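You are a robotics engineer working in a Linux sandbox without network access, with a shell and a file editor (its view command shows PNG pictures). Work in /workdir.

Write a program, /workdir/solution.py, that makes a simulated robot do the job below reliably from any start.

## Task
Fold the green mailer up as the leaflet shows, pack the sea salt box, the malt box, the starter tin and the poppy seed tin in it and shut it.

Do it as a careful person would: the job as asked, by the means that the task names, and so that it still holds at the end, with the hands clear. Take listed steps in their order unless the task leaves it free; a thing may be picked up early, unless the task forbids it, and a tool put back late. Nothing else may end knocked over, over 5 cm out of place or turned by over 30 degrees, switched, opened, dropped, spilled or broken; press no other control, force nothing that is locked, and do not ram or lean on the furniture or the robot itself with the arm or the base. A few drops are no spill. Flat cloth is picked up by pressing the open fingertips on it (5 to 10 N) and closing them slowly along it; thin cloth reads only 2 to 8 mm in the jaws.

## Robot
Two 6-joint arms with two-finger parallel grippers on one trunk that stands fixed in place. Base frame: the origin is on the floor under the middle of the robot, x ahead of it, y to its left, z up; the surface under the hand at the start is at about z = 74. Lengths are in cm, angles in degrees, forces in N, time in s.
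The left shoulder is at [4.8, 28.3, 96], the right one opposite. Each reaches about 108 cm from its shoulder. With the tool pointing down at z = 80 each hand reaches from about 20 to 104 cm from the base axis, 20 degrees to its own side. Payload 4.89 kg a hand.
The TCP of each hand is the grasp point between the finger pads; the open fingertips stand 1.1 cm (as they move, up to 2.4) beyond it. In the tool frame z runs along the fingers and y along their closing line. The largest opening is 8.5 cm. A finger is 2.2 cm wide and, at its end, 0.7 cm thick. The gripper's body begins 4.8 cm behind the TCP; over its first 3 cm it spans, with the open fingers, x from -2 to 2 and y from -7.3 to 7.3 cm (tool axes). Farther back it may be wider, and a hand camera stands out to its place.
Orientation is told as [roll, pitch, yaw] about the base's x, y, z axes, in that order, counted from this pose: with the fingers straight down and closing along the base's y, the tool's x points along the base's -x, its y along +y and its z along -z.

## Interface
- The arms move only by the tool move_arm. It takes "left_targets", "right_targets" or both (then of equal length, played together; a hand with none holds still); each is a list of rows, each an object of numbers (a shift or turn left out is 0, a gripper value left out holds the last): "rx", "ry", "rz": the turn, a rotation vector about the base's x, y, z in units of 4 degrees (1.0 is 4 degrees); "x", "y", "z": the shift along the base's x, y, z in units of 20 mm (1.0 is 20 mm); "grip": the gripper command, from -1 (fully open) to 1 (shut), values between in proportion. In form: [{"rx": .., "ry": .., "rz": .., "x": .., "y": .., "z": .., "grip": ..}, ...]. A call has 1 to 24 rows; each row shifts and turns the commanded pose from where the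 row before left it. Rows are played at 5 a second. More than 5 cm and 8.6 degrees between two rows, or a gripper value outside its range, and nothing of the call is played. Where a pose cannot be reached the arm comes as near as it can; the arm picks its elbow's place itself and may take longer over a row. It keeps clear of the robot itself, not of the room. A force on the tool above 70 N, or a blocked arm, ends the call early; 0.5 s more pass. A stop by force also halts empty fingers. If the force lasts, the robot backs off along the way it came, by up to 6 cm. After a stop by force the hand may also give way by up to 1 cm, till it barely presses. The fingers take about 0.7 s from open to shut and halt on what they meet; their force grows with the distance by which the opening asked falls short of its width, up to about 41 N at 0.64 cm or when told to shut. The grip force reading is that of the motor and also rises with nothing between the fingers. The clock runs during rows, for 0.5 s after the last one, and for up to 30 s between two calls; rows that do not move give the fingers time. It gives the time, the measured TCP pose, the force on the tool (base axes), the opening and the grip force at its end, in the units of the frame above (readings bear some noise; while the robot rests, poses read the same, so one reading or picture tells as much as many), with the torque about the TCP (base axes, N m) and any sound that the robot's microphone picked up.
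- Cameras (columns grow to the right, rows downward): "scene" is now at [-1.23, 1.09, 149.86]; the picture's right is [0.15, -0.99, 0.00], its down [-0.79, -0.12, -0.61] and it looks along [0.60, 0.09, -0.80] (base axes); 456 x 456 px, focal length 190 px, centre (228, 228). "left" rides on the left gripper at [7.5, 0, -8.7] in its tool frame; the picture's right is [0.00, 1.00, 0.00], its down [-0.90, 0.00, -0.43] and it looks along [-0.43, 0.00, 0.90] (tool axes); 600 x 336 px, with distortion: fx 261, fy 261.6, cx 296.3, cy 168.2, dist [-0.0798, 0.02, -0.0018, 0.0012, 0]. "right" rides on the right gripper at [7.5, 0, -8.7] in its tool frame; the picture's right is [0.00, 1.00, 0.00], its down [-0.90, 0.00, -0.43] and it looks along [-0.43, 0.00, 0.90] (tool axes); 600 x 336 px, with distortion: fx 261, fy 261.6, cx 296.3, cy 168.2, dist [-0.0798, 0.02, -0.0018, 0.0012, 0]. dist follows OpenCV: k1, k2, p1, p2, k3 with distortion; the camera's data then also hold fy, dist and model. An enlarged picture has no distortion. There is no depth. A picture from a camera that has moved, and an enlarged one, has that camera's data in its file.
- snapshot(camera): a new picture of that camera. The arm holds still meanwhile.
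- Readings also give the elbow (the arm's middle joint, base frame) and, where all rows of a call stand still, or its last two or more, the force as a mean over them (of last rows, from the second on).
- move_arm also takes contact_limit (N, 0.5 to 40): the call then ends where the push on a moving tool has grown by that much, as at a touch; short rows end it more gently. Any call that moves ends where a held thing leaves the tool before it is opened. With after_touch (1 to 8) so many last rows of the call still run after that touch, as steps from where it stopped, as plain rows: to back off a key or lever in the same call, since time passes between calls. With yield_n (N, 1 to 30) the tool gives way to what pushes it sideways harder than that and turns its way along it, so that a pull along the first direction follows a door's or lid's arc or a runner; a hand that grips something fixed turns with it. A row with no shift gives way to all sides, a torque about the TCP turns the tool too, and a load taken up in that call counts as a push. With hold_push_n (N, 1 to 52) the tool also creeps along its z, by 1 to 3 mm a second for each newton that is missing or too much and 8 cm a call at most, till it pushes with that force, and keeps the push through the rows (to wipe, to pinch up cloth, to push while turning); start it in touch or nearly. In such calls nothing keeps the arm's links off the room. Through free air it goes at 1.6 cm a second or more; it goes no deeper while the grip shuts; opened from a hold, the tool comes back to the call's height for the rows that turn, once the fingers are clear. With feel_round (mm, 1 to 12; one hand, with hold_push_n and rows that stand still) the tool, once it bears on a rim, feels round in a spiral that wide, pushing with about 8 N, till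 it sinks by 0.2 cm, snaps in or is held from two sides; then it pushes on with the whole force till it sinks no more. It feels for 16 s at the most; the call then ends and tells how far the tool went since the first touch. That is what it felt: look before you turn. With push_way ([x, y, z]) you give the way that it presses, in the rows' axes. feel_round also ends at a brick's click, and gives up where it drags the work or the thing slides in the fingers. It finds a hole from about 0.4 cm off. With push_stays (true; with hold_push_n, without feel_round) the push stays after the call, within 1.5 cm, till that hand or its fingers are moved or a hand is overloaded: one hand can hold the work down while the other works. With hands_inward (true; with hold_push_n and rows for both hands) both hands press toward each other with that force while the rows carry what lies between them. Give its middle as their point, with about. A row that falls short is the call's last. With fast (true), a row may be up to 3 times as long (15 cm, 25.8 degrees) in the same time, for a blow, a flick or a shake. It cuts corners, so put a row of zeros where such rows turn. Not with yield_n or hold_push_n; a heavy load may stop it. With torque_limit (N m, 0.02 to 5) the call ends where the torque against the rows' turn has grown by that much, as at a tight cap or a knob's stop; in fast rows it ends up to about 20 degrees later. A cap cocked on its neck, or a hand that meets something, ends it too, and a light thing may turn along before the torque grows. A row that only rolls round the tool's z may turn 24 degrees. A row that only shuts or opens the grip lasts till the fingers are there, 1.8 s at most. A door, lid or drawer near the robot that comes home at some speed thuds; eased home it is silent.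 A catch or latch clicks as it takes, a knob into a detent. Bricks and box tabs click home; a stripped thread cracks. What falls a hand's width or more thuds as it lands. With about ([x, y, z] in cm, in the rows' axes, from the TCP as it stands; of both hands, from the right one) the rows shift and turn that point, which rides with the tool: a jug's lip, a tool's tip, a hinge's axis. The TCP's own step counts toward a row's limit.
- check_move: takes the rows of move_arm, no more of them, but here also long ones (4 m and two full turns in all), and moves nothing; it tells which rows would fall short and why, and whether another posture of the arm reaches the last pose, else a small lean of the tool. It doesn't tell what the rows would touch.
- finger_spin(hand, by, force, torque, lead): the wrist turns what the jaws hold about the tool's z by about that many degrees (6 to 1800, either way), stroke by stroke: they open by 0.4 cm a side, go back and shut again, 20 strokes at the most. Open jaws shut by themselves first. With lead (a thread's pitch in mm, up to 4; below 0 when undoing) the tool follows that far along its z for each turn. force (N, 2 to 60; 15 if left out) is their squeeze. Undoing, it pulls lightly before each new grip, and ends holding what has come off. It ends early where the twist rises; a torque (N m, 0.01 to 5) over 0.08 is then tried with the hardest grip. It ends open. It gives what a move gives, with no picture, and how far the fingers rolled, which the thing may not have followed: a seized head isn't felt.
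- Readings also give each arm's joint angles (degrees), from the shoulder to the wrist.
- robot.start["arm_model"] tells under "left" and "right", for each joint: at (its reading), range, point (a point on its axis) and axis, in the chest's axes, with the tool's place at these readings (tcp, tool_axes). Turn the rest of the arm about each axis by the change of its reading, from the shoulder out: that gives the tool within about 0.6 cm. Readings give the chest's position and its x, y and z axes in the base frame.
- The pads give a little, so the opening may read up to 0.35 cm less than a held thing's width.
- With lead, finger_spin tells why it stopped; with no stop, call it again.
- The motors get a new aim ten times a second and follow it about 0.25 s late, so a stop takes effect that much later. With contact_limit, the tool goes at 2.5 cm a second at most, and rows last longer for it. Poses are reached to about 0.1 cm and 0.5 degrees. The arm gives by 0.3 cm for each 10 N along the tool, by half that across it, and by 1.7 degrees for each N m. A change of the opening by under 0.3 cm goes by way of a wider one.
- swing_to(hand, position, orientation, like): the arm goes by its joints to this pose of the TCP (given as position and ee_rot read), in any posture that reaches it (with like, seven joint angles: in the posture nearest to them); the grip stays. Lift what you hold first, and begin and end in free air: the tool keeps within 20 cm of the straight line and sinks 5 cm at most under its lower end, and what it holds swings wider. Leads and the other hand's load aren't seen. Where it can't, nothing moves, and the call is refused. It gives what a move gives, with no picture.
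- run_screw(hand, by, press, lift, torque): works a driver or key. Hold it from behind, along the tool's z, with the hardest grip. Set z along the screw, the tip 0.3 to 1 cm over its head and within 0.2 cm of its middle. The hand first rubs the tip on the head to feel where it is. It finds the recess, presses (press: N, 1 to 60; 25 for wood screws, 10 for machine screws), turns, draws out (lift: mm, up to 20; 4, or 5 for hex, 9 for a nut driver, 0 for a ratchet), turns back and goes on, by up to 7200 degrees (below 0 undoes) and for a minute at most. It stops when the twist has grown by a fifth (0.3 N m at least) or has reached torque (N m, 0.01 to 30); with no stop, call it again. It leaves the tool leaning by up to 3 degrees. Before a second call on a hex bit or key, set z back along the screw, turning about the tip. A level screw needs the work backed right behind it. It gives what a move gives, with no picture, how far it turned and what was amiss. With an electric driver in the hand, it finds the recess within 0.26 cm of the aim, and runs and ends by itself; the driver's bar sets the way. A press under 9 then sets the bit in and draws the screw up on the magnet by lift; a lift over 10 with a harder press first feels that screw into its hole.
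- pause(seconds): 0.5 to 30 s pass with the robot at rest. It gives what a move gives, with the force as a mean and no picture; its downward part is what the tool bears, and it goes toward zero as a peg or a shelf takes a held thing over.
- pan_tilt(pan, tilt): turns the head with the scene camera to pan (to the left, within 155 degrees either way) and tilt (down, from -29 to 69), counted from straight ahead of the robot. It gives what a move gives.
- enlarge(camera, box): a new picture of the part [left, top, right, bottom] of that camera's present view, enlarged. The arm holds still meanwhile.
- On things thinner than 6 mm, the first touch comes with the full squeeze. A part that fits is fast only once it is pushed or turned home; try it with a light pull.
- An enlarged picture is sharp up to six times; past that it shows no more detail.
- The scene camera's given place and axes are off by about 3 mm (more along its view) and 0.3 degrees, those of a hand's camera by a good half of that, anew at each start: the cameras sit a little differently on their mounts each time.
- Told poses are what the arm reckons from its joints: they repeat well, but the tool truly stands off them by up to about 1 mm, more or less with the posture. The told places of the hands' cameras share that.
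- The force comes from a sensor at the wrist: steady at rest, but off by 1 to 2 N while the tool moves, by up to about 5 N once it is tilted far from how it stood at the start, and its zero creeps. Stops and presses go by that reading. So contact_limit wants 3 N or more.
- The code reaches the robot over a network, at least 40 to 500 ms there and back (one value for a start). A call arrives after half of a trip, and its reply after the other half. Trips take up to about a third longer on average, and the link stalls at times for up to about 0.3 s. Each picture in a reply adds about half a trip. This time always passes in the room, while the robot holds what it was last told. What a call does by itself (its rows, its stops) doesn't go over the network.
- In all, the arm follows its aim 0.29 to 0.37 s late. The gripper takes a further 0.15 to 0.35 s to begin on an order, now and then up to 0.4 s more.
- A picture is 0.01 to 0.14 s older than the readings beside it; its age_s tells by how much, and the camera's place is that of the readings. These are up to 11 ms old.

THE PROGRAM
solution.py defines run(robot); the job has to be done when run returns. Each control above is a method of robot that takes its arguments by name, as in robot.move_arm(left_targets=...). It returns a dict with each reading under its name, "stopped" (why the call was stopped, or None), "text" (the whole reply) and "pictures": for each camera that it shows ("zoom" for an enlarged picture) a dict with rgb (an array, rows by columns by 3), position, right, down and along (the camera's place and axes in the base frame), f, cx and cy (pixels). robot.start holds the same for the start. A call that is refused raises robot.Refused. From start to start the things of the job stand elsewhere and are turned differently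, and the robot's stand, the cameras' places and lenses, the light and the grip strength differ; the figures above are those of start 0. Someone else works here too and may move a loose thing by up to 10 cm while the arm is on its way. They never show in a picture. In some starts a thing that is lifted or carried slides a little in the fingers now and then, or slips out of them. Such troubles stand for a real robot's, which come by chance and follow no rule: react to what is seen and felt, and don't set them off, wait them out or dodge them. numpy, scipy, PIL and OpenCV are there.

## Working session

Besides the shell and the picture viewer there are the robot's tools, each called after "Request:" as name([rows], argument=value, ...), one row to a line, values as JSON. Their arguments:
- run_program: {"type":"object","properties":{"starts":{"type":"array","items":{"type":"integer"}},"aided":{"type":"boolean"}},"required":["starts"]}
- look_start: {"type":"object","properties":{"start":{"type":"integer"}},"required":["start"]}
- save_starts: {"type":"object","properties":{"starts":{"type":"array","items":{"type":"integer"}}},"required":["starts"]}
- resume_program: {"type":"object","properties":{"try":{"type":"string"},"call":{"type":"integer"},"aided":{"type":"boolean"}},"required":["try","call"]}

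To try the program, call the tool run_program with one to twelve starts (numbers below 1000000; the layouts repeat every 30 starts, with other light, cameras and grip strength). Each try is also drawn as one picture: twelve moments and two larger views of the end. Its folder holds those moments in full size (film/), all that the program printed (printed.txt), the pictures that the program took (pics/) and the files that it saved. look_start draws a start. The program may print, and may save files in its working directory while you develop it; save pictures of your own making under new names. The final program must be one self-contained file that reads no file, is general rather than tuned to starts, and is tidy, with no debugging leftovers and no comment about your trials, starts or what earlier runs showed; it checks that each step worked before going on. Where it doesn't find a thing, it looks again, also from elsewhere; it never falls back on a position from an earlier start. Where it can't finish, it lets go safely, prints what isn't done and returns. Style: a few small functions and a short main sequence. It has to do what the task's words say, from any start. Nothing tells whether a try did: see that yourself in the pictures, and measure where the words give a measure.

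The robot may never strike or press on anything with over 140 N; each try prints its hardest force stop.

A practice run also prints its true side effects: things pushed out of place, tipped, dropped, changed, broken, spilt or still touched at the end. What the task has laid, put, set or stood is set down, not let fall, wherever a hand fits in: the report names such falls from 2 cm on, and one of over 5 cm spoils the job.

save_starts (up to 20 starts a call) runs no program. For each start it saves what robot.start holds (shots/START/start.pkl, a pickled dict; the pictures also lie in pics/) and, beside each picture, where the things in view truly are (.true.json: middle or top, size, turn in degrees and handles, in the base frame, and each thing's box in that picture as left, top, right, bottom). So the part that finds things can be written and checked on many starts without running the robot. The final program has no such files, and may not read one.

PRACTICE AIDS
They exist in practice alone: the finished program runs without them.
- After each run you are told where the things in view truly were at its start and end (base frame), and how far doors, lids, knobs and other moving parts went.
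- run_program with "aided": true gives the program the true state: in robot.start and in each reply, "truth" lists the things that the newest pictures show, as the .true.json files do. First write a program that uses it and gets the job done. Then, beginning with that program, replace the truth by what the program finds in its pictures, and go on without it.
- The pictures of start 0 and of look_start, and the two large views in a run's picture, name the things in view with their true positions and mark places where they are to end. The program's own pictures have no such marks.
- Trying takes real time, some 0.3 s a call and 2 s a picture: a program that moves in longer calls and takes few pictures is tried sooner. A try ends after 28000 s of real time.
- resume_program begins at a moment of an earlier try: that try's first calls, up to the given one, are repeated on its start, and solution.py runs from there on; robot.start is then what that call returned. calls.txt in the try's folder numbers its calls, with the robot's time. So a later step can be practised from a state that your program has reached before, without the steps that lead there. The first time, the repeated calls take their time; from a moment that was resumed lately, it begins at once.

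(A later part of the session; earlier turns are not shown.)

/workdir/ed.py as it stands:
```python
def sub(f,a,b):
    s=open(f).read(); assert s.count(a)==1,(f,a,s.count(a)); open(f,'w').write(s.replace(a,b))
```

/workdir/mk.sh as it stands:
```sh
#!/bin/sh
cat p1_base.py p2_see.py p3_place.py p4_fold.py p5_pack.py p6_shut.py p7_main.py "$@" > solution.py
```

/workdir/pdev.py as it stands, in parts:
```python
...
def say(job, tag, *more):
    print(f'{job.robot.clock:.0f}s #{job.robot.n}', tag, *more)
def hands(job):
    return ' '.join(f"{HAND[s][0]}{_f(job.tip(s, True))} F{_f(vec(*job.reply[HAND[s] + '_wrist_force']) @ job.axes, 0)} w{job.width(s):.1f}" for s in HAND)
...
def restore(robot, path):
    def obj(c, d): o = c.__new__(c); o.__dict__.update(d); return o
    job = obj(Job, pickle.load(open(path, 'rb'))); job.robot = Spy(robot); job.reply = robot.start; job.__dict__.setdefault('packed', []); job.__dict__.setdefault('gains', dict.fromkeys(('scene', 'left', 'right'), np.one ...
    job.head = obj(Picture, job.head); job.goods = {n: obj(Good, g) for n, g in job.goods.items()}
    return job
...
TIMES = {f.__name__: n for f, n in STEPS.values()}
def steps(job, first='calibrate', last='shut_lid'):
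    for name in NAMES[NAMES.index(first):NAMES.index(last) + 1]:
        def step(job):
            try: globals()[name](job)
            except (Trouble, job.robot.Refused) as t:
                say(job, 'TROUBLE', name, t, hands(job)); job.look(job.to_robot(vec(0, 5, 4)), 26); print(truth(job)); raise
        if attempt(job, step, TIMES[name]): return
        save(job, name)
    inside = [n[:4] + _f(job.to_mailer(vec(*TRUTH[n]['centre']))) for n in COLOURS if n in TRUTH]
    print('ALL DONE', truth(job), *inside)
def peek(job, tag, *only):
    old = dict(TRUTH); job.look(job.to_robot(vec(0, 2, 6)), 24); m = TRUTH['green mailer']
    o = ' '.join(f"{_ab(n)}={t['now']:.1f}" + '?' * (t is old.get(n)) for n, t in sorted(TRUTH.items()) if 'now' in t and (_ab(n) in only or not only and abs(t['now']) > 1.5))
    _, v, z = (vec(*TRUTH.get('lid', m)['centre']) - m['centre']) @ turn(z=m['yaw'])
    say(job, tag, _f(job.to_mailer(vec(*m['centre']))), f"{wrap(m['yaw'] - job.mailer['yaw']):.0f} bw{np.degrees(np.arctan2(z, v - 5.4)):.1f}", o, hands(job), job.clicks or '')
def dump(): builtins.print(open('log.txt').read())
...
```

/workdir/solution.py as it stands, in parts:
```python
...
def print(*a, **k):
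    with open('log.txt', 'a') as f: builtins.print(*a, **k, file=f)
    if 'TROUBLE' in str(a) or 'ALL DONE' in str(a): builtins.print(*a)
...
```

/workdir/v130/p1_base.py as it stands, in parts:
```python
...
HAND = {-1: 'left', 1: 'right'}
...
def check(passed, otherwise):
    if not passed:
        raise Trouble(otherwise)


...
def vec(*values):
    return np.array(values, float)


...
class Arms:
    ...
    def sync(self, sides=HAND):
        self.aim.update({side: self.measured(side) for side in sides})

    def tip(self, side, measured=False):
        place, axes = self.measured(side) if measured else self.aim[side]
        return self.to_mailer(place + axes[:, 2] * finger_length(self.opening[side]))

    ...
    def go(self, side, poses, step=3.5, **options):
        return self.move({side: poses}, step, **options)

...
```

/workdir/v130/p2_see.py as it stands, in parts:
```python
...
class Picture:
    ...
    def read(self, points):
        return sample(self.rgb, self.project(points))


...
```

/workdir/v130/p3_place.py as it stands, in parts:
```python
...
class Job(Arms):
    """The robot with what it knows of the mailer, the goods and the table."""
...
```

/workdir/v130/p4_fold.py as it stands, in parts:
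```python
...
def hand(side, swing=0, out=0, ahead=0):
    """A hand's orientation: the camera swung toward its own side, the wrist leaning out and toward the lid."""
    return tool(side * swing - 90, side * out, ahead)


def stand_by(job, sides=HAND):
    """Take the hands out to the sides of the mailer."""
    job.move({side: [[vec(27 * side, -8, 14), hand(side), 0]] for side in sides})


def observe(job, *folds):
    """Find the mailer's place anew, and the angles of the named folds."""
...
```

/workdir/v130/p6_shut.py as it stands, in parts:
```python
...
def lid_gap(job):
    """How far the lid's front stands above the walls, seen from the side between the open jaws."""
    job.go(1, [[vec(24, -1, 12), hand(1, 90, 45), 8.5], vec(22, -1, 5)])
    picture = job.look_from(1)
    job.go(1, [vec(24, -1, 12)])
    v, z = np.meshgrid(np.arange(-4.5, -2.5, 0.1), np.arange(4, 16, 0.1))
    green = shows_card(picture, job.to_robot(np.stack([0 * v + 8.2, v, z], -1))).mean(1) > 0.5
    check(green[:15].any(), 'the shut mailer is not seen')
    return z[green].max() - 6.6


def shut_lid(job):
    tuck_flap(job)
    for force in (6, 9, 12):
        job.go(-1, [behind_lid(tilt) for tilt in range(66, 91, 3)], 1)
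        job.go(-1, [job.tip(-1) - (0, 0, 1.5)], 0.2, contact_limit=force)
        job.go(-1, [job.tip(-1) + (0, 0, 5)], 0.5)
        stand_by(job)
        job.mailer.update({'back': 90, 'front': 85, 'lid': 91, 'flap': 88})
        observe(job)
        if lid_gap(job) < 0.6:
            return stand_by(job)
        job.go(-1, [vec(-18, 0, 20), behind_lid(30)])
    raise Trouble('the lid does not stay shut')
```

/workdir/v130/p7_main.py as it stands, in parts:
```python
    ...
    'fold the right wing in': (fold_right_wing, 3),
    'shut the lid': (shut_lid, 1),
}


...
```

```bash
cd /workdir && python3 - <<'EOF'
from ed import sub
s = open('p6_shut.py').read()
s += '''

def square_front_wall(job):
    """Push the front wall, which has given way to the flap, upright against a finger behind the mailer."""
    def clear_of(side):
        return [vec(14 * side, -8.4 * side, 12), vec(1.5, -8.4 * side, 9), vec(1.5, -8.4 * side, 4.5)]

    observe(job)
    job.move({side: [[clear_of(side)[0], hand(side, 0, 25), 0], *clear_of(side)[1:]] for side in HAND}, 2.5)
    job.move({side: [vec(1.5, -6 * side, 4.5)] for side in HAND}, 0.15, contact_limit=10)
    depth = job.tip(-1, measured=True)[1] - job.tip(1, measured=True)[1] - 2.2
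    job.move({side: clear_of(side)[::-1] for side in HAND}, 2.5)
    stand_by(job)
    check(depth < 11.5, 'the front wall leans out')
    check(lid_gap(job) < 0.6, 'the lid has come up again')
'''
open('p6_shut.py', 'w').write(s)
sub('p6_shut.py', """    job.go(1, [vec(24, -1, 12)])
    v, z =""", """    job.go(1, [vec(24, -1, 12)])
    stand_by(job)
    v, z =""")
sub('p6_shut.py', """            return stand_by(job)
""", """            return
""")
sub('p7_main.py', """    'shut the lid': (shut_lid, 1),
""", """    'shut the lid': (shut_lid, 1),
    'square the front wall': (square_front_wall, 2),
""")
sub('pdev.py', "last='shut_lid'", "last='square_front_wall'")
EOF
cat > main.py <<'EOF'
_move = Job.move
def run(robot):
    job = restore(robot, '/workdir/runs/130_start842/job_shut_lid.pkl')
    job.sync()
    def move(self, *a, **k):
        r = _move(self, *a, **k)
        if 'contact_limit' in k: say(self, 'push', r, hands(self))
        return r
    Job.move = move
    steps(job, 'square_front_wall')
    peek(job, 'after')
    dump()
EOF
./mk.sh pdev.py main.py
```

```text
(no output)
```

Request:
resume_program(try="130_start842", call=338, aided=true)

```text
start 842: the program ran to its end; ended at 677 s after 11 calls; force stops 0; side effects: none; picture: runs/134_start842/film.png
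truly, at the start (base frame, cm): green mailer middle [72.8, 5.4, 74.1], turned -79.0 degrees; sea salt box middle [73.7, 37.6, 74.9], turned 98.0 degrees; green mailer inside top [73.2, 5.5, 74.3], turned -79.0 degrees; malt box middle [90.5, -14.4, 74.9], turned -1.0 degrees; starter tin middle [101.1, 27.1, 74.9], turned -136.0 degrees; poppy seed tin middle [94.5, -24.4, 74.9], turned 23.0 degrees; green mailer left inner wall middle [69.1, 24.2, 74.1], turned to 0.0 degrees (shut 90.0, open 0.0); blue handle middle [70.9, 56.0, 77.0], turned 0.0 degrees; green mailer left wall top middle [69.7, 20.9, 74.1], turned to 0.0 degrees (shut 90.0, open 0.0); green mailer left outer wall middle [70.4, 17.6, 74.1], turned to -0.0 degrees (shut 90.0, open 0.0); red handle middle [80.9, 55.0, 77.0], turned 0.0 degrees; green mailer left front ear middle [62.4, 14.9, 74.1], turned to -0.0 degrees (shut 90.0, open 0.0); green mailer left back ear middle [78.7, 18.2, 74.1], turned to 0.0 degrees (shut 90.0, open 0.0); yellow handle middle [69.9, 64.5, 77.0], turned 0.0 degrees; green handle middle [79.9, 63.5, 77.0], turned 0.0 degrees; green mailer left lid wing middle [87.2, 18.9, 74.1], turned to 0.0 degrees (shut 90.0, open 0.0)
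truly, at the end (base frame, cm): green mailer middle [73.2, 0.7, 74.1], turned -90.0 degrees; green mailer left wall top middle [73.2, 9.7, 80.3], turned to 83.8 degrees (shut 90.0, open 0.0); green mailer right wall top middle [73.2, -8.3, 80.3], turned to 84.9 degrees (shut 90.0, open 0.0); green mailer left front ear middle [70.2, 9.7, 77.1], turned to 89.5 degrees (shut 90.0, open 0.0); green mailer left outer wall middle [73.2, 10.0, 77.2], turned to 89.6 degrees (shut 90.0, open 0.0); green mailer right outer wall middle [73.2, -8.7, 77.2], turned to 89.6 degrees (shut 90.0, open 0.0); green mailer left inner wall middle [73.2, 9.3, 77.3], turned to 95.5 degrees (shut 90.0, open 0.0); green mailer left lid wing middle [73.3, 8.9, 77.8], turned to 89.0 degrees (shut 90.0, open 0.0); green mailer right inner wall middle [73.2, -8.0, 77.3], turned to 94.4 degrees (shut 90.0, open 0.0); green mailer right lid wing middle [73.3, -7.4, 77.8], turned to 93.2 degrees (shut 90.0, open 0.0); green mailer lid middle [73.3, 0.7, 80.0], turned to 91.3 degrees (shut 90.0, open 0.0); green mailer front wall middle [67.8, 0.7, 77.2], turned to 89.1 degrees (shut 90.0, open 0.0); green mailer tuck flap middle [68.1, 0.7, 77.1], turned to 88.3 degrees (shut 90.0, open 0.0); blue handle middle [70.9, 56.0, 77.0], turned 0.0 degrees; blue t-shirt middle [74.7, -53.5, 76.2], its own corners (two of the hem, then the upper outer ends) [[79.8, -51.2, 74.3], [74.3, -54.1, 74.2], [71.5, -47.3, 74.1], [79.1, -65.0, 74.1]], the middle of its top edge [70.2, -57.0, 74.2], 22% lying open; green mailer back wall middle [78.6, 0.7, 77.2], turned to 91.3 degrees (shut 90.0, open 0.0)
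truly, parts that move: green mailer left inner wall turns from 90 (shut) to 0 (open) degrees: 0 at the start, 0 to 95.5 on the way, 95.5 at the end; green mailer left wall top turns from 90 (shut) to 0 (open) degrees: 0 at the start, 0 to 83.8 on the way, 83.8 at the end; green mailer left outer wall turns from 90 (shut) to 0 (open) degrees: -0 at the start, -0 to 89.6 on the way, 89.6 at the end; green mailer left front ear turns from 90 (shut) to 0 (open) degrees: -0 at the start, -0 to 89.5 on the way, 89.5 at the end; green mailer left back ear turns from 90 (shut) to 0 (open) degrees: 0 at the start, 0 to 0 on the way, 0 at the end; green mailer left lid wing turns from 90 (shut) to 0 (open) degrees: 0 at the start, 0 to 89 on the way, 89 at the end; green mailer right wall top turns from 90 (shut) to 0 (open) degrees: 84.9 at the start, 84.9 to 84.9 on the way, 84.9 at the end; green mailer right front ear turns from 90 (shut) to 0 (open) degrees: 89.6 at the start, 89.5 to 89.6 on the way, 89.5 at the end
ALL DONE err [0.09 -0.10] -1.2 | BW=91 FW=89 LFE=90 LIW=96 LLW=89 LOW=90 LWT=84 LID=91 RFE=90 RIW=94 RLW=93 ROW=90 RWT=85 TF=88
0s #1 observe [73.1 0.6 -91.2] e[-0.0 -0.0]-0
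662s #3 push stopped in row 17 (left hand): the force on the tool changed by as much as was asked; the commanded pose now lies on the row's line, as far along as the tool got l[1.5 6.7 4.6] F[-1 2 -0] w0.0 r[1.5 -6.7 4.5] F[-1 0 1] w0.0
677s #10 lid_gap -0.10 err [0.09 -0.10] -1.2 | BW=91 FW=89 LFE=90 LIW=96 LLW=89 LOW=90 LWT=84 LID=91 RFE=90 RIW=94 RLW=93 ROW=90 RWT=85 TF=88
677s #10 SAVED square_front_wall
ALL DONE err [0.09 -0.10] -1.2 | BW=91 FW=89 LFE=90 LIW=96 LLW=89 LOW=90 LWT=84 LID=91 RFE=90 RIW=94 RLW=93 ROW=90 RWT=85 TF=88
677s #11 after [-0.1 0.1 0.1] 1 bw131.9 BW=91.3 FW=89.1 LFE=89.5 LIW=95.5 LLW=89.0 LOW=89.6 LWT=83.8 LID=91.3 RFE=89.5? RIW=94.4 RLW=93.2 ROW=89.6 RWT=84.9 TF=88.3 l[-27.0 -8.0 13.9] F[1 1 0] w0.0 r[27.0 -8.0 14.0] F[-1 0 0] w0.0 2
```

```bash
cd /workdir && ./mk.sh && python3 - <<'EOF'
import ast, re
src = open('solution.py').read()
tree = ast.parse(src)
defs = [n.name for n in ast.walk(tree) if isinstance(n, (ast.FunctionDef, ast.ClassDef))]
consts = [t.id for n in tree.body if isinstance(n, ast.Assign) for t in n.targets if isinstance(t, ast.Name)]
print('unused:', [d for d in defs + consts if len(re.findall(r'\b' + d + r'\b', src)) < 2])
print('lines', src.count('\n'), 'longest', max(map(len, src.split('\n'))))
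print([l for l in src.split('\n') if re.search(r'truth|open\(|pickle|print\(|debug|trial', l)])
print([l.strip() for l in src.split('\n') if '#' in l and '-----' not in l])
exec(src)
EOF
cp solution.py final_135.py; mkdir -p v135 && cp p[1-7]_*.py v135/
```

```text
unused: ['run']
lines 1563 longest 122
['def sprung_open(job, side):', '        if job.clicks < 2 and not sprung_open(job, side):', '        if sprung_open(job, side):', '            print(f\'Not done: {", ".join(list(STEPS)[done:])} ({trouble}).\')', "    print('The mailer is folded, packed and shut.')"]
['COLOURS = {  # how each thing usually looks, and how it looks in the shade or overturned', 'error += np.clip(-error.mean(), 0, 1.2 + 0.1 * scale)  # the colour fades at the outline', "OVERHANG = 7.0   # from the middle of the base to the table's edge, when the folding begins", 'DRAW_IN = 5.0    # how far the mailer is moved on to the table once its front wall stands', 'FOLDED = 19, 20, 8   # the room that the folded mailer and the hands take: half width, half depth and middle v', 'felt = np.clip(job.tip(1, measured=True)[1] + 5.45, -0.5, 0.5)  # the jaws place the wall better than the head does', 'if job.go(-side, [[point, axes]], 0.5, contact_limit=12):  # the front wall has slid in the jaws', "if job.width(side) > job.opening[side] + 1.2:  # the wall's edge has caught on the inner finger", 'OVER_WALL = 10.5   # high enough for a thing that has slid in the fingers']
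```

Request:
run_program(starts=[849,856,863,870,877,884,891,898,905,912,919,926])

```text
start 849: the program ran to its end; ended at 712 s after 348 calls; force stops 0; side effects: none; picture: runs/135_start849/film.png
truly, at the start (base frame, cm): green mailer middle [72.9, 5.7, 74.1], turned -61.0 degrees; sea salt box middle [90.5, 36.5, 74.9], turned -110.0 degrees; green mailer inside top [73.3, 5.9, 74.3], turned -61.0 degrees; malt box middle [90.0, -38.2, 74.9], turned -147.0 degrees; starter tin middle [72.8, 36.9, 74.9], turned 60.0 degrees; poppy seed tin middle [75.4, -20.0, 74.9], turned -71.0 degrees; blue handle middle [70.9, 46.0, 77.0], turned 0.0 degrees; green mailer left inner wall middle [63.7, 22.4, 74.1], turned to 0.0 degrees (shut 90.0, open 0.0); green mailer left wall top middle [65.3, 19.5, 74.1], turned to 0.0 degrees (shut 90.0, open 0.0); yellow handle middle [69.9, 54.5, 77.0], turned 0.0 degrees; green mailer left outer wall middle [66.9, 16.5, 74.1], turned to -0.0 degrees (shut 90.0, open 0.0); red handle middle [80.9, 45.0, 77.0], turned 0.0 degrees; green mailer left back ear middle [74.7, 19.7, 74.1], turned to 0.0 degrees (shut 90.0, open 0.0); green mailer left front ear middle [60.2, 11.6, 74.1], turned to -0.0 degrees (shut 90.0, open 0.0); green handle middle [79.9, 53.5, 77.0], turned 0.0 degrees; green mailer left lid wing middle [82.6, 22.9, 74.1], turned to 0.0 degrees (shut 90.0, open 0.0)
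truly, at the end (base frame, cm): green mailer middle [74.1, 1.5, 74.1], turned -97.0 degrees; sea salt box middle [74.7, 4.8, 75.2], turned 174.0 degrees; green mailer inside top [74.5, 1.4, 74.3], turned -97.0 degrees; malt box middle [74.4, -1.2, 75.2], turned 174.0 degrees; starter tin middle [74.5, 5.2, 77.1], turned -7.0 degrees; poppy seed tin middle [74.1, -1.7, 77.1], turned -78.0 degrees; blue handle middle [70.9, 46.0, 77.0], turned 0.0 degrees; green mailer right wall top middle [73.0, -7.5, 80.3], turned to 83.2 degrees (shut 90.0, open 0.0); green mailer left wall top middle [75.3, 10.4, 80.2], turned to 93.8 degrees (shut 90.0, open 0.0); green mailer right front ear middle [69.9, -7.1, 77.1], turned to 89.5 degrees (shut 90.0, open 0.0); green mailer left front ear middle [72.3, 10.8, 77.1], turned to 89.5 degrees (shut 90.0, open 0.0); red handle middle [80.9, 45.0, 77.0], turned 0.0 degrees; green mailer right outer wall middle [72.9, -7.8, 77.2], turned to 89.6 degrees (shut 90.0, open 0.0); green mailer left outer wall middle [75.3, 10.7, 77.2], turned to 89.6 degrees (shut 90.0, open 0.0); green mailer right inner wall middle [73.0, -7.1, 77.3], turned to 96.0 degrees (shut 90.0, open 0.0); green mailer left inner wall middle [75.2, 10.0, 77.2], turned to 85.6 degrees (shut 90.0, open 0.0)
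truly, parts that move: green mailer left inner wall turns from 90 (shut) to 0 (open) degrees: 0 at the start, 0 to 109.3 on the way, 85.6 at the end; green mailer left wall top turns from 90 (shut) to 0 (open) degrees: 0 at the start, 0 to 99.1 on the way, 93.8 at the end; green mailer left outer wall turns from 90 (shut) to 0 (open) degrees: -0 at the start, -0 to 90.2 on the way, 89.6 at the end; green mailer left back ear turns from 90 (shut) to 0 (open) degrees: 0 at the start, -68 to 159.2 on the way, 89.5 at the end; green mailer left front ear turns from 90 (shut) to 0 (open) degrees: -0 at the start, -0 to 165.8 on the way, 89.5 at the end; green mailer left lid wing turns from 90 (shut) to 0 (open) degrees: 0 at the start, 0 to 154.8 on the way, 89 at the end; green mailer back wall turns from 90 (shut) to 0 (open) degrees: -0 at the start, -0.3 to 160.6 on the way, 91.3 at the end; green mailer lid turns from 90 (shut) to 0 (open) degrees: -0 at the start, -5.8 to 92.7 on the way, 91.3 at the end
The mailer is folded, packed and shut.

start 856: the program ran to its end; ended at 637 s after 342 calls; force stops 0; side effects: none; picture: runs/135_start856/film.png
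truly, at the start (base frame, cm): green mailer middle [73.5, -5.9, 74.1], turned -101.0 degrees; sea salt box middle [95.0, 10.8, 74.9], turned -88.0 degrees; green mailer inside top [73.9, -5.9, 74.3], turned -101.0 degrees; malt box middle [68.9, -39.8, 74.9], turned -65.0 degrees; starter tin middle [91.8, 27.3, 74.9], turned -77.0 degrees; poppy seed tin middle [92.5, -35.3, 74.9], turned 49.0 degrees; green mailer right inner wall middle [70.0, -24.6, 74.1], turned to 0.0 degrees (shut 90.0, open 0.0); green mailer right wall top middle [70.6, -21.4, 74.1], turned to 0.0 degrees (shut 90.0, open 0.0); green mailer right outer wall middle [71.2, -18.0, 74.1], turned to -0.0 degrees (shut 90.0, open 0.0); green mailer left front ear middle [67.4, 6.9, 74.1], turned to -0.0 degrees (shut 90.0, open 0.0); green mailer right front ear middle [63.2, -15.5, 74.1], turned to -0.0 degrees (shut 90.0, open 0.0); green mailer right back ear middle [79.6, -18.6, 74.1], turned to 0.0 degrees (shut 90.0, open 0.0); green mailer front wall middle [65.2, -4.3, 74.1], turned to 0.0 degrees (shut 90.0, open 0.0); green mailer left wall top middle [76.4, 9.7, 74.1], turned to 0.0 degrees (shut 90.0, open 0.0); green mailer left inner wall middle [77.0, 12.9, 74.1], turned to 0.0 degrees (shut 90.0, open 0.0); green mailer left outer wall middle [75.8, 6.3, 74.1], turned to -0.0 degrees (shut 90.0, open 0.0)
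truly, at the end (base frame, cm): green mailer middle [73.8, -6.8, 74.1], turned -90.0 degrees; sea salt box middle [73.9, -3.9, 75.2], turned 1.0 degrees; green mailer inside top [74.2, -6.8, 74.3], turned -90.0 degrees; malt box middle [74.3, -10.0, 75.2], turned 2.0 degrees; starter tin middle [74.0, -3.4, 77.1], turned -70.0 degrees; poppy seed tin middle [74.3, -10.5, 77.1], turned 53.0 degrees; blue handle middle [70.9, 36.0, 77.0], turned 0.0 degrees; green mailer left wall top middle [73.8, 2.3, 80.3], turned to 82.7 degrees (shut 90.0, open 0.0); green mailer right wall top middle [73.7, -15.8, 80.3], turned to 82.3 degrees (shut 90.0, open 0.0); green mailer left front ear middle [70.8, 2.3, 77.1], turned to 89.5 degrees (shut 90.0, open 0.0); green mailer right front ear middle [70.6, -15.7, 77.1], turned to 89.5 degrees (shut 90.0, open 0.0); green mailer left outer wall middle [73.8, 2.6, 77.2], turned to 89.6 degrees (shut 90.0, open 0.0); green mailer right outer wall middle [73.7, -16.1, 77.2], turned to 89.6 degrees (shut 90.0, open 0.0); green mailer left inner wall middle [73.8, 1.9, 77.3], turned to 96.6 degrees (shut 90.0, open 0.0); green mailer left lid wing middle [73.9, 1.5, 77.8], turned to 89.0 degrees (shut 90.0, open 0.0); green mailer right inner wall middle [73.7, -15.4, 77.3], turned to 97.0 degrees (shut 90.0, open 0.0)
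truly, parts that move: green mailer right inner wall turns from 90 (shut) to 0 (open) degrees: 0 at the start, 0 to 109.4 on the way, 97 at the end; green mailer right wall top turns from 90 (shut) to 0 (open) degrees: 0 at the start, 0 to 99 on the way, 82.3 at the end; green mailer right outer wall turns from 90 (shut) to 0 (open) degrees: -0 at the start, -0 to 90.3 on the way, 89.6 at the end; green mailer left front ear turns from 90 (shut) to 0 (open) degrees: -0 at the start, -0 to 166.9 on the way, 89.5 at the end; green mailer right front ear turns from 90 (shut) to 0 (open) degrees: -0 at the start, -0 to 165.8 on the way, 89.5 at the end; green mailer right back ear turns from 90 (shut) to 0 (open) degrees: 0 at the start, -65.6 to 158.4 on the way, 89.5 at the end; green mailer front wall turns from 90 (shut) to 0 (open) degrees: 0 at the start, -3 to 89.9 on the way, 89.2 at the end; green mailer left wall top turns from 90 (shut) to 0 (open) degrees: 0 at the start, -0.6 to 99.1 on the way, 82.7 at the end
The mailer is folded, packed and shut.

start 863: the program ran to its end; ended at 685 s after 349 calls; force stops 0; side effects: none; picture: runs/135_start863/film.png
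truly, at the start (base frame, cm): green mailer middle [73.6, -1.4, 74.1], turned -115.0 degrees; sea salt box middle [79.6, 25.5, 74.9], turned 60.0 degrees; green mailer inside top [74.0, -1.6, 74.3], turned -115.0 degrees; malt box middle [75.7, -28.5, 74.9], turned 155.0 degrees; starter tin middle [91.0, 23.4, 74.9], turned -154.0 degrees; poppy seed tin middle [86.0, -37.1, 74.9], turned 104.0 degrees; green mailer right inner wall middle [65.5, -18.7, 74.1], turned to 0.0 degrees (shut 90.0, open 0.0); green mailer right wall top middle [66.9, -15.7, 74.1], turned to 0.0 degrees (shut 90.0, open 0.0); green mailer right outer wall middle [68.4, -12.6, 74.1], turned to -0.0 degrees (shut 90.0, open 0.0); green mailer right front ear middle [61.3, -8.2, 74.1], turned to -0.0 degrees (shut 90.0, open 0.0); green mailer right back ear middle [76.3, -15.2, 74.1], turned to 0.0 degrees (shut 90.0, open 0.0); blue handle middle [70.9, 41.0, 77.0], turned 0.0 degrees; green mailer right lid wing middle [84.4, -18.0, 74.1], turned to 0.0 degrees (shut 90.0, open 0.0); green mailer left front ear middle [71.0, 12.4, 74.1], turned to -0.0 degrees (shut 90.0, open 0.0); red handle middle [80.9, 40.0, 77.0], turned 0.0 degrees; green mailer left inner wall middle [81.8, 15.9, 74.1], turned to 0.0 degrees (shut 90.0, open 0.0)
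truly, at the end (base frame, cm): green mailer middle [74.6, -2.7, 74.1], turned -91.0 degrees; sea salt box middle [74.9, 0.1, 75.2], turned -2.0 degrees; green mailer inside top [75.0, -2.8, 74.3], turned -91.0 degrees; malt box middle [74.7, -5.6, 75.2], turned 179.0 degrees; starter tin middle [75.0, 0.7, 77.1], turned -156.0 degrees; poppy seed tin middle [74.8, -6.3, 77.1], turned 108.0 degrees; blue handle middle [70.9, 41.0, 77.0], turned 0.0 degrees; green mailer left wall top middle [74.8, 6.3, 80.3], turned to 82.9 degrees (shut 90.0, open 0.0); green mailer right wall top middle [74.3, -11.8, 80.3], turned to 82.5 degrees (shut 90.0, open 0.0); green mailer left front ear middle [71.7, 6.3, 77.1], turned to 89.5 degrees (shut 90.0, open 0.0); green mailer right front ear middle [71.3, -11.7, 77.1], turned to 89.5 degrees (shut 90.0, open 0.0); green mailer left outer wall middle [74.8, 6.6, 77.2], turned to 89.6 degrees (shut 90.0, open 0.0); green mailer right outer wall middle [74.3, -12.1, 77.2], turned to 89.6 degrees (shut 90.0, open 0.0); green mailer left inner wall middle [74.8, 5.9, 77.3], turned to 96.3 degrees (shut 90.0, open 0.0); green mailer left lid wing middle [74.9, 5.5, 77.8], turned to 89.0 degrees (shut 90.0, open 0.0); red handle middle [80.9, 40.0, 77.0], turned 0.0 degrees
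truly, parts that move: green mailer right inner wall turns from 90 (shut) to 0 (open) degrees: 0 at the start, 0 to 109.8 on the way, 96.8 at the end; green mailer right wall top turns from 90 (shut) to 0 (open) degrees: 0 at the start, 0 to 97.9 on the way, 82.5 at the end; green mailer right outer wall turns from 90 (shut) to 0 (open) degrees: -0 at the start, -0 to 90 on the way, 89.6 at the end; green mailer right front ear turns from 90 (shut) to 0 (open) degrees: -0 at the start, -0 to 167.6 on the way, 89.5 at the end; green mailer right back ear turns from 90 (shut) to 0 (open) degrees: 0 at the start, -63.8 to 155.9 on the way, 89.5 at the end; green mailer right lid wing turns from 90 (shut) to 0 (open) degrees: 0 at the start, -0.2 to 167.4 on the way, 92.3 at the end; green mailer left front ear turns from 90 (shut) to 0 (open) degrees: -0 at the start, -0 to 166.6 on the way, 89.5 at the end; green mailer left inner wall turns from 90 (shut) to 0 (open) degrees: 0 at the start, 0 to 109.6 on the way, 96.3 at the end
The mailer is folded, packed and shut.

start 870: the program ran to its end; ended at 674 s after 336 calls; force stops 0; side effects: none; picture: runs/135_start870/film.png
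truly, at the start (base frame, cm): green mailer middle [77.4, -2.9, 74.1], turned -37.0 degrees; sea salt box middle [69.2, 24.1, 74.9], turned -160.0 degrees; green mailer inside top [77.6, -2.6, 74.3], turned -37.0 degrees; malt box middle [67.5, -29.8, 74.9], turned 172.0 degrees; starter tin middle [86.3, 27.5, 74.9], turned 69.0 degrees; poppy seed tin middle [83.0, -29.1, 74.9], turned 25.0 degrees; green mailer left inner wall middle [62.1, 8.6, 74.1], turned to 0.0 degrees (shut 90.0, open 0.0); green mailer left front ear middle [63.3, -2.7, 74.1], turned to -0.0 degrees (shut 90.0, open 0.0); green mailer front wall middle [72.4, -9.6, 74.1], turned to 0.0 degrees (shut 90.0, open 0.0); green mailer left wall top middle [64.7, 6.6, 74.1], turned to -0.0 degrees (shut 90.0, open 0.0); green mailer left back ear middle [73.3, 10.6, 74.1], turned to 0.0 degrees (shut 90.0, open 0.0); blue handle middle [70.9, 46.0, 77.0], turned 0.0 degrees; green mailer left lid wing middle [79.1, 16.8, 74.1], turned to 0.0 degrees (shut 90.0, open 0.0); green mailer left outer wall middle [67.5, 4.5, 74.1], turned to -0.0 degrees (shut 90.0, open 0.0); green mailer right front ear middle [81.5, -16.3, 74.1], turned to -0.0 degrees (shut 90.0, open 0.0); red handle middle [80.9, 45.0, 77.0], turned 0.0 degrees
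truly, at the end (base frame, cm): green mailer middle [74.3, 0.0, 74.1], turned -91.0 degrees; sea salt box middle [74.0, 2.7, 75.2], turned -180.0 degrees; green mailer inside top [74.7, 0.0, 74.3], turned -91.0 degrees; malt box middle [74.3, -2.9, 75.2], turned 179.0 degrees; starter tin middle [73.9, 3.4, 77.1], turned 65.0 degrees; poppy seed tin middle [74.1, -3.5, 77.1], turned 30.0 degrees; green mailer left wall top middle [74.5, 9.0, 80.2], turned to 93.9 degrees (shut 90.0, open 0.0); green mailer right wall top middle [74.1, -9.1, 80.3], turned to 82.1 degrees (shut 90.0, open 0.0); green mailer left front ear middle [71.4, 9.0, 77.1], turned to 89.5 degrees (shut 90.0, open 0.0); green mailer right front ear middle [71.0, -9.0, 77.1], turned to 89.5 degrees (shut 90.0, open 0.0); blue handle middle [70.9, 46.0, 77.0], turned 0.0 degrees; green mailer left outer wall middle [74.5, 9.3, 77.2], turned to 89.6 degrees (shut 90.0, open 0.0); green mailer right outer wall middle [74.1, -9.4, 77.2], turned to 89.6 degrees (shut 90.0, open 0.0); green mailer left inner wall middle [74.5, 8.6, 77.2], turned to 85.4 degrees (shut 90.0, open 0.0); green mailer left lid wing middle [74.5, 8.2, 77.8], turned to 89.0 degrees (shut 90.0, open 0.0); green mailer right inner wall middle [74.1, -8.7, 77.3], turned to 97.2 degrees (shut 90.0, open 0.0)
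truly, parts that move: green mailer left inner wall turns from 90 (shut) to 0 (open) degrees: 0 at the start, 0 to 109.3 on the way, 85.4 at the end; green mailer left front ear turns from 90 (shut) to 0 (open) degrees: -0 at the start, -0 to 167.6 on the way, 89.5 at the end; green mailer front wall turns from 90 (shut) to 0 (open) degrees: 0 at the start, -3 to 90.4 on the way, 89.2 at the end; green mailer left wall top turns from 90 (shut) to 0 (open) degrees: -0 at the start, -0 to 99.2 on the way, 93.9 at the end; green mailer left back ear turns from 90 (shut) to 0 (open) degrees: 0 at the start, -67.4 to 157.9 on the way, 89.5 at the end; green mailer left lid wing turns from 90 (shut) to 0 (open) degrees: 0 at the start, 0 to 156.6 on the way, 89 at the end; green mailer left outer wall turns from 90 (shut) to 0 (open) degrees: -0 at the start, -0 to 90.3 on the way, 89.6 at the end; green mailer right front ear turns from 90 (shut) to 0 (open) degrees: -0 at the start, -0 to 168.1 on the way, 89.5 at the end
The mailer is folded, packed and shut.

start 877: the program ran to its end; ended at 737 s after 369 calls; force stops 0; side effects: none; picture: runs/135_start877/film.png
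truly, at the start (base frame, cm): green mailer middle [78.5, 11.4, 74.1], turned -117.0 degrees; sea salt box middle [91.3, 43.8, 74.9], turned -17.0 degrees; green mailer inside top [78.8, 11.3, 74.3], turned -117.0 degrees; malt box middle [67.2, -19.8, 74.9], turned 90.0 degrees; starter tin middle [76.7, 36.1, 74.9], turned -172.0 degrees; poppy seed tin middle [76.6, -14.9, 74.9], turned 115.0 degrees; green mailer right inner wall middle [69.9, -5.7, 74.1], turned to 0.0 degrees (shut 90.0, open 0.0); green mailer right wall top middle [71.4, -2.7, 74.1], turned to 0.0 degrees (shut 90.0, open 0.0); blue handle middle [70.9, 56.0, 77.0], turned 0.0 degrees; green mailer right outer wall middle [72.9, 0.3, 74.1], turned to -0.0 degrees (shut 90.0, open 0.0); green mailer right front ear middle [66.0, 5.0, 74.1], turned to -0.0 degrees (shut 90.0, open 0.0); green mailer right back ear middle [80.8, -2.5, 74.1], turned to 0.0 degrees (shut 90.0, open 0.0); red handle middle [80.9, 55.0, 77.0], turned 0.0 degrees; green mailer left front ear middle [76.1, 25.3, 74.1], turned to -0.0 degrees (shut 90.0, open 0.0); yellow handle middle [69.9, 64.5, 77.0], turned 0.0 degrees; green mailer right lid wing middle [88.8, -5.4, 74.1], turned to 0.0 degrees (shut 90.0, open 0.0)
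truly, at the end (base frame, cm): green mailer middle [74.2, -0.1, 74.1], turned -91.0 degrees; sea salt box middle [74.1, 2.5, 75.2], turned 0.0 degrees; green mailer inside top [74.6, -0.1, 74.3], turned -91.0 degrees; malt box middle [74.6, -3.3, 75.2], turned 2.0 degrees; starter tin middle [74.2, 3.2, 77.1], turned -171.0 degrees; green mailer left wall top middle [74.3, 8.9, 80.3], turned to 82.5 degrees (shut 90.0, open 0.0); green mailer right wall top middle [74.1, -9.1, 80.3], turned to 81.6 degrees (shut 90.0, open 0.0); green mailer left front ear middle [71.2, 9.0, 77.1], turned to 89.5 degrees (shut 90.0, open 0.0); green mailer left outer wall middle [74.3, 9.3, 77.2], turned to 89.6 degrees (shut 90.0, open 0.0); green mailer right front ear middle [71.0, -9.1, 77.1], turned to 89.5 degrees (shut 90.0, open 0.0); green mailer left inner wall middle [74.3, 8.5, 77.3], turned to 96.7 degrees (shut 90.0, open 0.0); green mailer left lid wing middle [74.4, 8.1, 77.8], turned to 89.0 degrees (shut 90.0, open 0.0); green mailer right outer wall middle [74.0, -9.4, 77.2], turned to 89.6 degrees (shut 90.0, open 0.0); green mailer right inner wall middle [74.1, -8.7, 77.4], turned to 97.6 degrees (shut 90.0, open 0.0); green mailer right lid wing middle [74.2, -8.2, 77.8], turned to 91.1 degrees (shut 90.0, open 0.0); green mailer lid middle [74.2, -0.1, 80.0], turned to 91.3 degrees (shut 90.0, open 0.0)
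truly, parts that move: green mailer right inner wall turns from 90 (shut) to 0 (open) degrees: 0 at the start, 0 to 109.4 on the way, 97.6 at the end; green mailer right wall top turns from 90 (shut) to 0 (open) degrees: 0 at the start, -0.6 to 98.9 on the way, 81.6 at the end; green mailer right outer wall turns from 90 (shut) to 0 (open) degrees: -0 at the start, -0 to 90.3 on the way, 89.6 at the end; green mailer right front ear turns from 90 (shut) to 0 (open) degrees: -0 at the start, -0 to 166.9 on the way, 89.5 at the end; green mailer right back ear turns from 90 (shut) to 0 (open) degrees: 0 at the start, -64.3 to 156.2 on the way, 89.5 at the end; green mailer left front ear turns from 90 (shut) to 0 (open) degrees: -0 at the start, -0 to 167.4 on the way, 89.5 at the end; green mailer right lid wing turns from 90 (shut) to 0 (open) degrees: 0 at the start, -0.2 to 164.7 on the way, 91.1 at the end; green mailer front wall turns from 90 (shut) to 0 (open) degrees: 0 at the start, -2.8 to 89.7 on the way, 89.2 at the end
The mailer is folded, packed and shut.

start 884: the program ran to its end; ended at 682 s after 337 calls; force stops 0; side effects: none; picture: runs/135_start884/film.png
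truly, at the start (base frame, cm): green mailer middle [73.2, 3.8, 74.1], turned -96.0 degrees; sea salt box middle [73.8, 35.1, 74.9], turned -72.0 degrees; green mailer inside top [73.6, 3.7, 74.3], turned -96.0 degrees; malt box middle [73.7, -25.4, 74.9], turned -93.0 degrees; starter tin middle [82.5, 34.7, 74.9], turned 154.0 degrees; poppy seed tin middle [86.1, -33.4, 74.9], turned 165.0 degrees; blue handle middle [70.9, 46.0, 77.0], turned 0.0 degrees; red handle middle [80.9, 45.0, 77.0], turned 0.0 degrees; yellow handle middle [69.9, 54.5, 77.0], turned 0.0 degrees; green mailer left inner wall middle [75.3, 22.8, 74.1], turned to 0.0 degrees (shut 90.0, open 0.0); green mailer left wall top middle [75.0, 19.5, 74.1], turned to 0.0 degrees (shut 90.0, open 0.0); green mailer right inner wall middle [71.2, -15.2, 74.1], turned to 0.0 degrees (shut 90.0, open 0.0); green handle middle [79.9, 53.5, 77.0], turned 0.0 degrees; green mailer left front ear middle [66.2, 16.0, 74.1], turned to -0.0 degrees (shut 90.0, open 0.0); green mailer right front ear middle [63.7, -6.6, 74.1], turned to -0.0 degrees (shut 90.0, open 0.0); green mailer right wall top middle [71.5, -11.9, 74.1], turned to 0.0 degrees (shut 90.0, open 0.0)
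truly, at the end (base frame, cm): green mailer middle [74.3, 0.2, 74.1], turned -93.0 degrees; sea salt box middle [74.7, 3.5, 75.2], turned -5.0 degrees; green mailer inside top [74.7, 0.2, 74.3], turned -93.0 degrees; malt box middle [74.3, -2.6, 75.2], turned 177.0 degrees; starter tin middle [74.4, 3.7, 77.1], turned 141.0 degrees; poppy seed tin middle [74.2, -3.5, 77.1], turned 170.0 degrees; green mailer left wall top middle [74.8, 9.2, 80.2], turned to 93.9 degrees (shut 90.0, open 0.0); green mailer right wall top middle [73.8, -8.8, 80.3], turned to 84.5 degrees (shut 90.0, open 0.0); blue handle middle [70.9, 46.0, 77.0], turned 0.0 degrees; green mailer left front ear middle [71.7, 9.4, 77.1], turned to 89.5 degrees (shut 90.0, open 0.0); green mailer right front ear middle [70.7, -8.6, 77.1], turned to 89.5 degrees (shut 90.0, open 0.0); green mailer left outer wall middle [74.8, 9.5, 77.2], turned to 89.6 degrees (shut 90.0, open 0.0); green mailer right outer wall middle [73.7, -9.1, 77.2], turned to 89.6 degrees (shut 90.0, open 0.0); green mailer left inner wall middle [74.8, 8.8, 77.2], turned to 85.5 degrees (shut 90.0, open 0.0); green mailer left lid wing middle [74.8, 8.4, 77.8], turned to 89.0 degrees (shut 90.0, open 0.0); green mailer right inner wall middle [73.8, -8.4, 77.3], turned to 94.8 degrees (shut 90.0, open 0.0)
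truly, parts that move: green mailer left inner wall turns from 90 (shut) to 0 (open) degrees: 0 at the start, 0 to 110.5 on the way, 85.5 at the end; green mailer left wall top turns from 90 (shut) to 0 (open) degrees: 0 at the start, 0 to 93.9 on the way, 93.9 at the end; green mailer right inner wall turns from 90 (shut) to 0 (open) degrees: 0 at the start, 0 to 109.6 on the way, 94.8 at the end; green mailer left front ear turns from 90 (shut) to 0 (open) degrees: -0 at the start, -0 to 165.7 on the way, 89.5 at the end; green mailer right front ear turns from 90 (shut) to 0 (open) degrees: -0 at the start, -0 to 167.3 on the way, 89.5 at the end; green mailer right wall top turns from 90 (shut) to 0 (open) degrees: 0 at the start, -0.6 to 98.8 on the way, 84.5 at the end; green mailer left outer wall turns from 90 (shut) to 0 (open) degrees: -0 at the start, -0 to 90.2 on the way, 89.6 at the end; green mailer left back ear turns from 90 (shut) to 0 (open) degrees: 0 at the start, -62.3 to 160.3 on the way, 89.5 at the end
The mailer is folded, packed and shut.

start 891: the program ran to its end; ended at 703 s after 350 calls; force stops 0; side effects: none; picture: runs/135_start891/film.png
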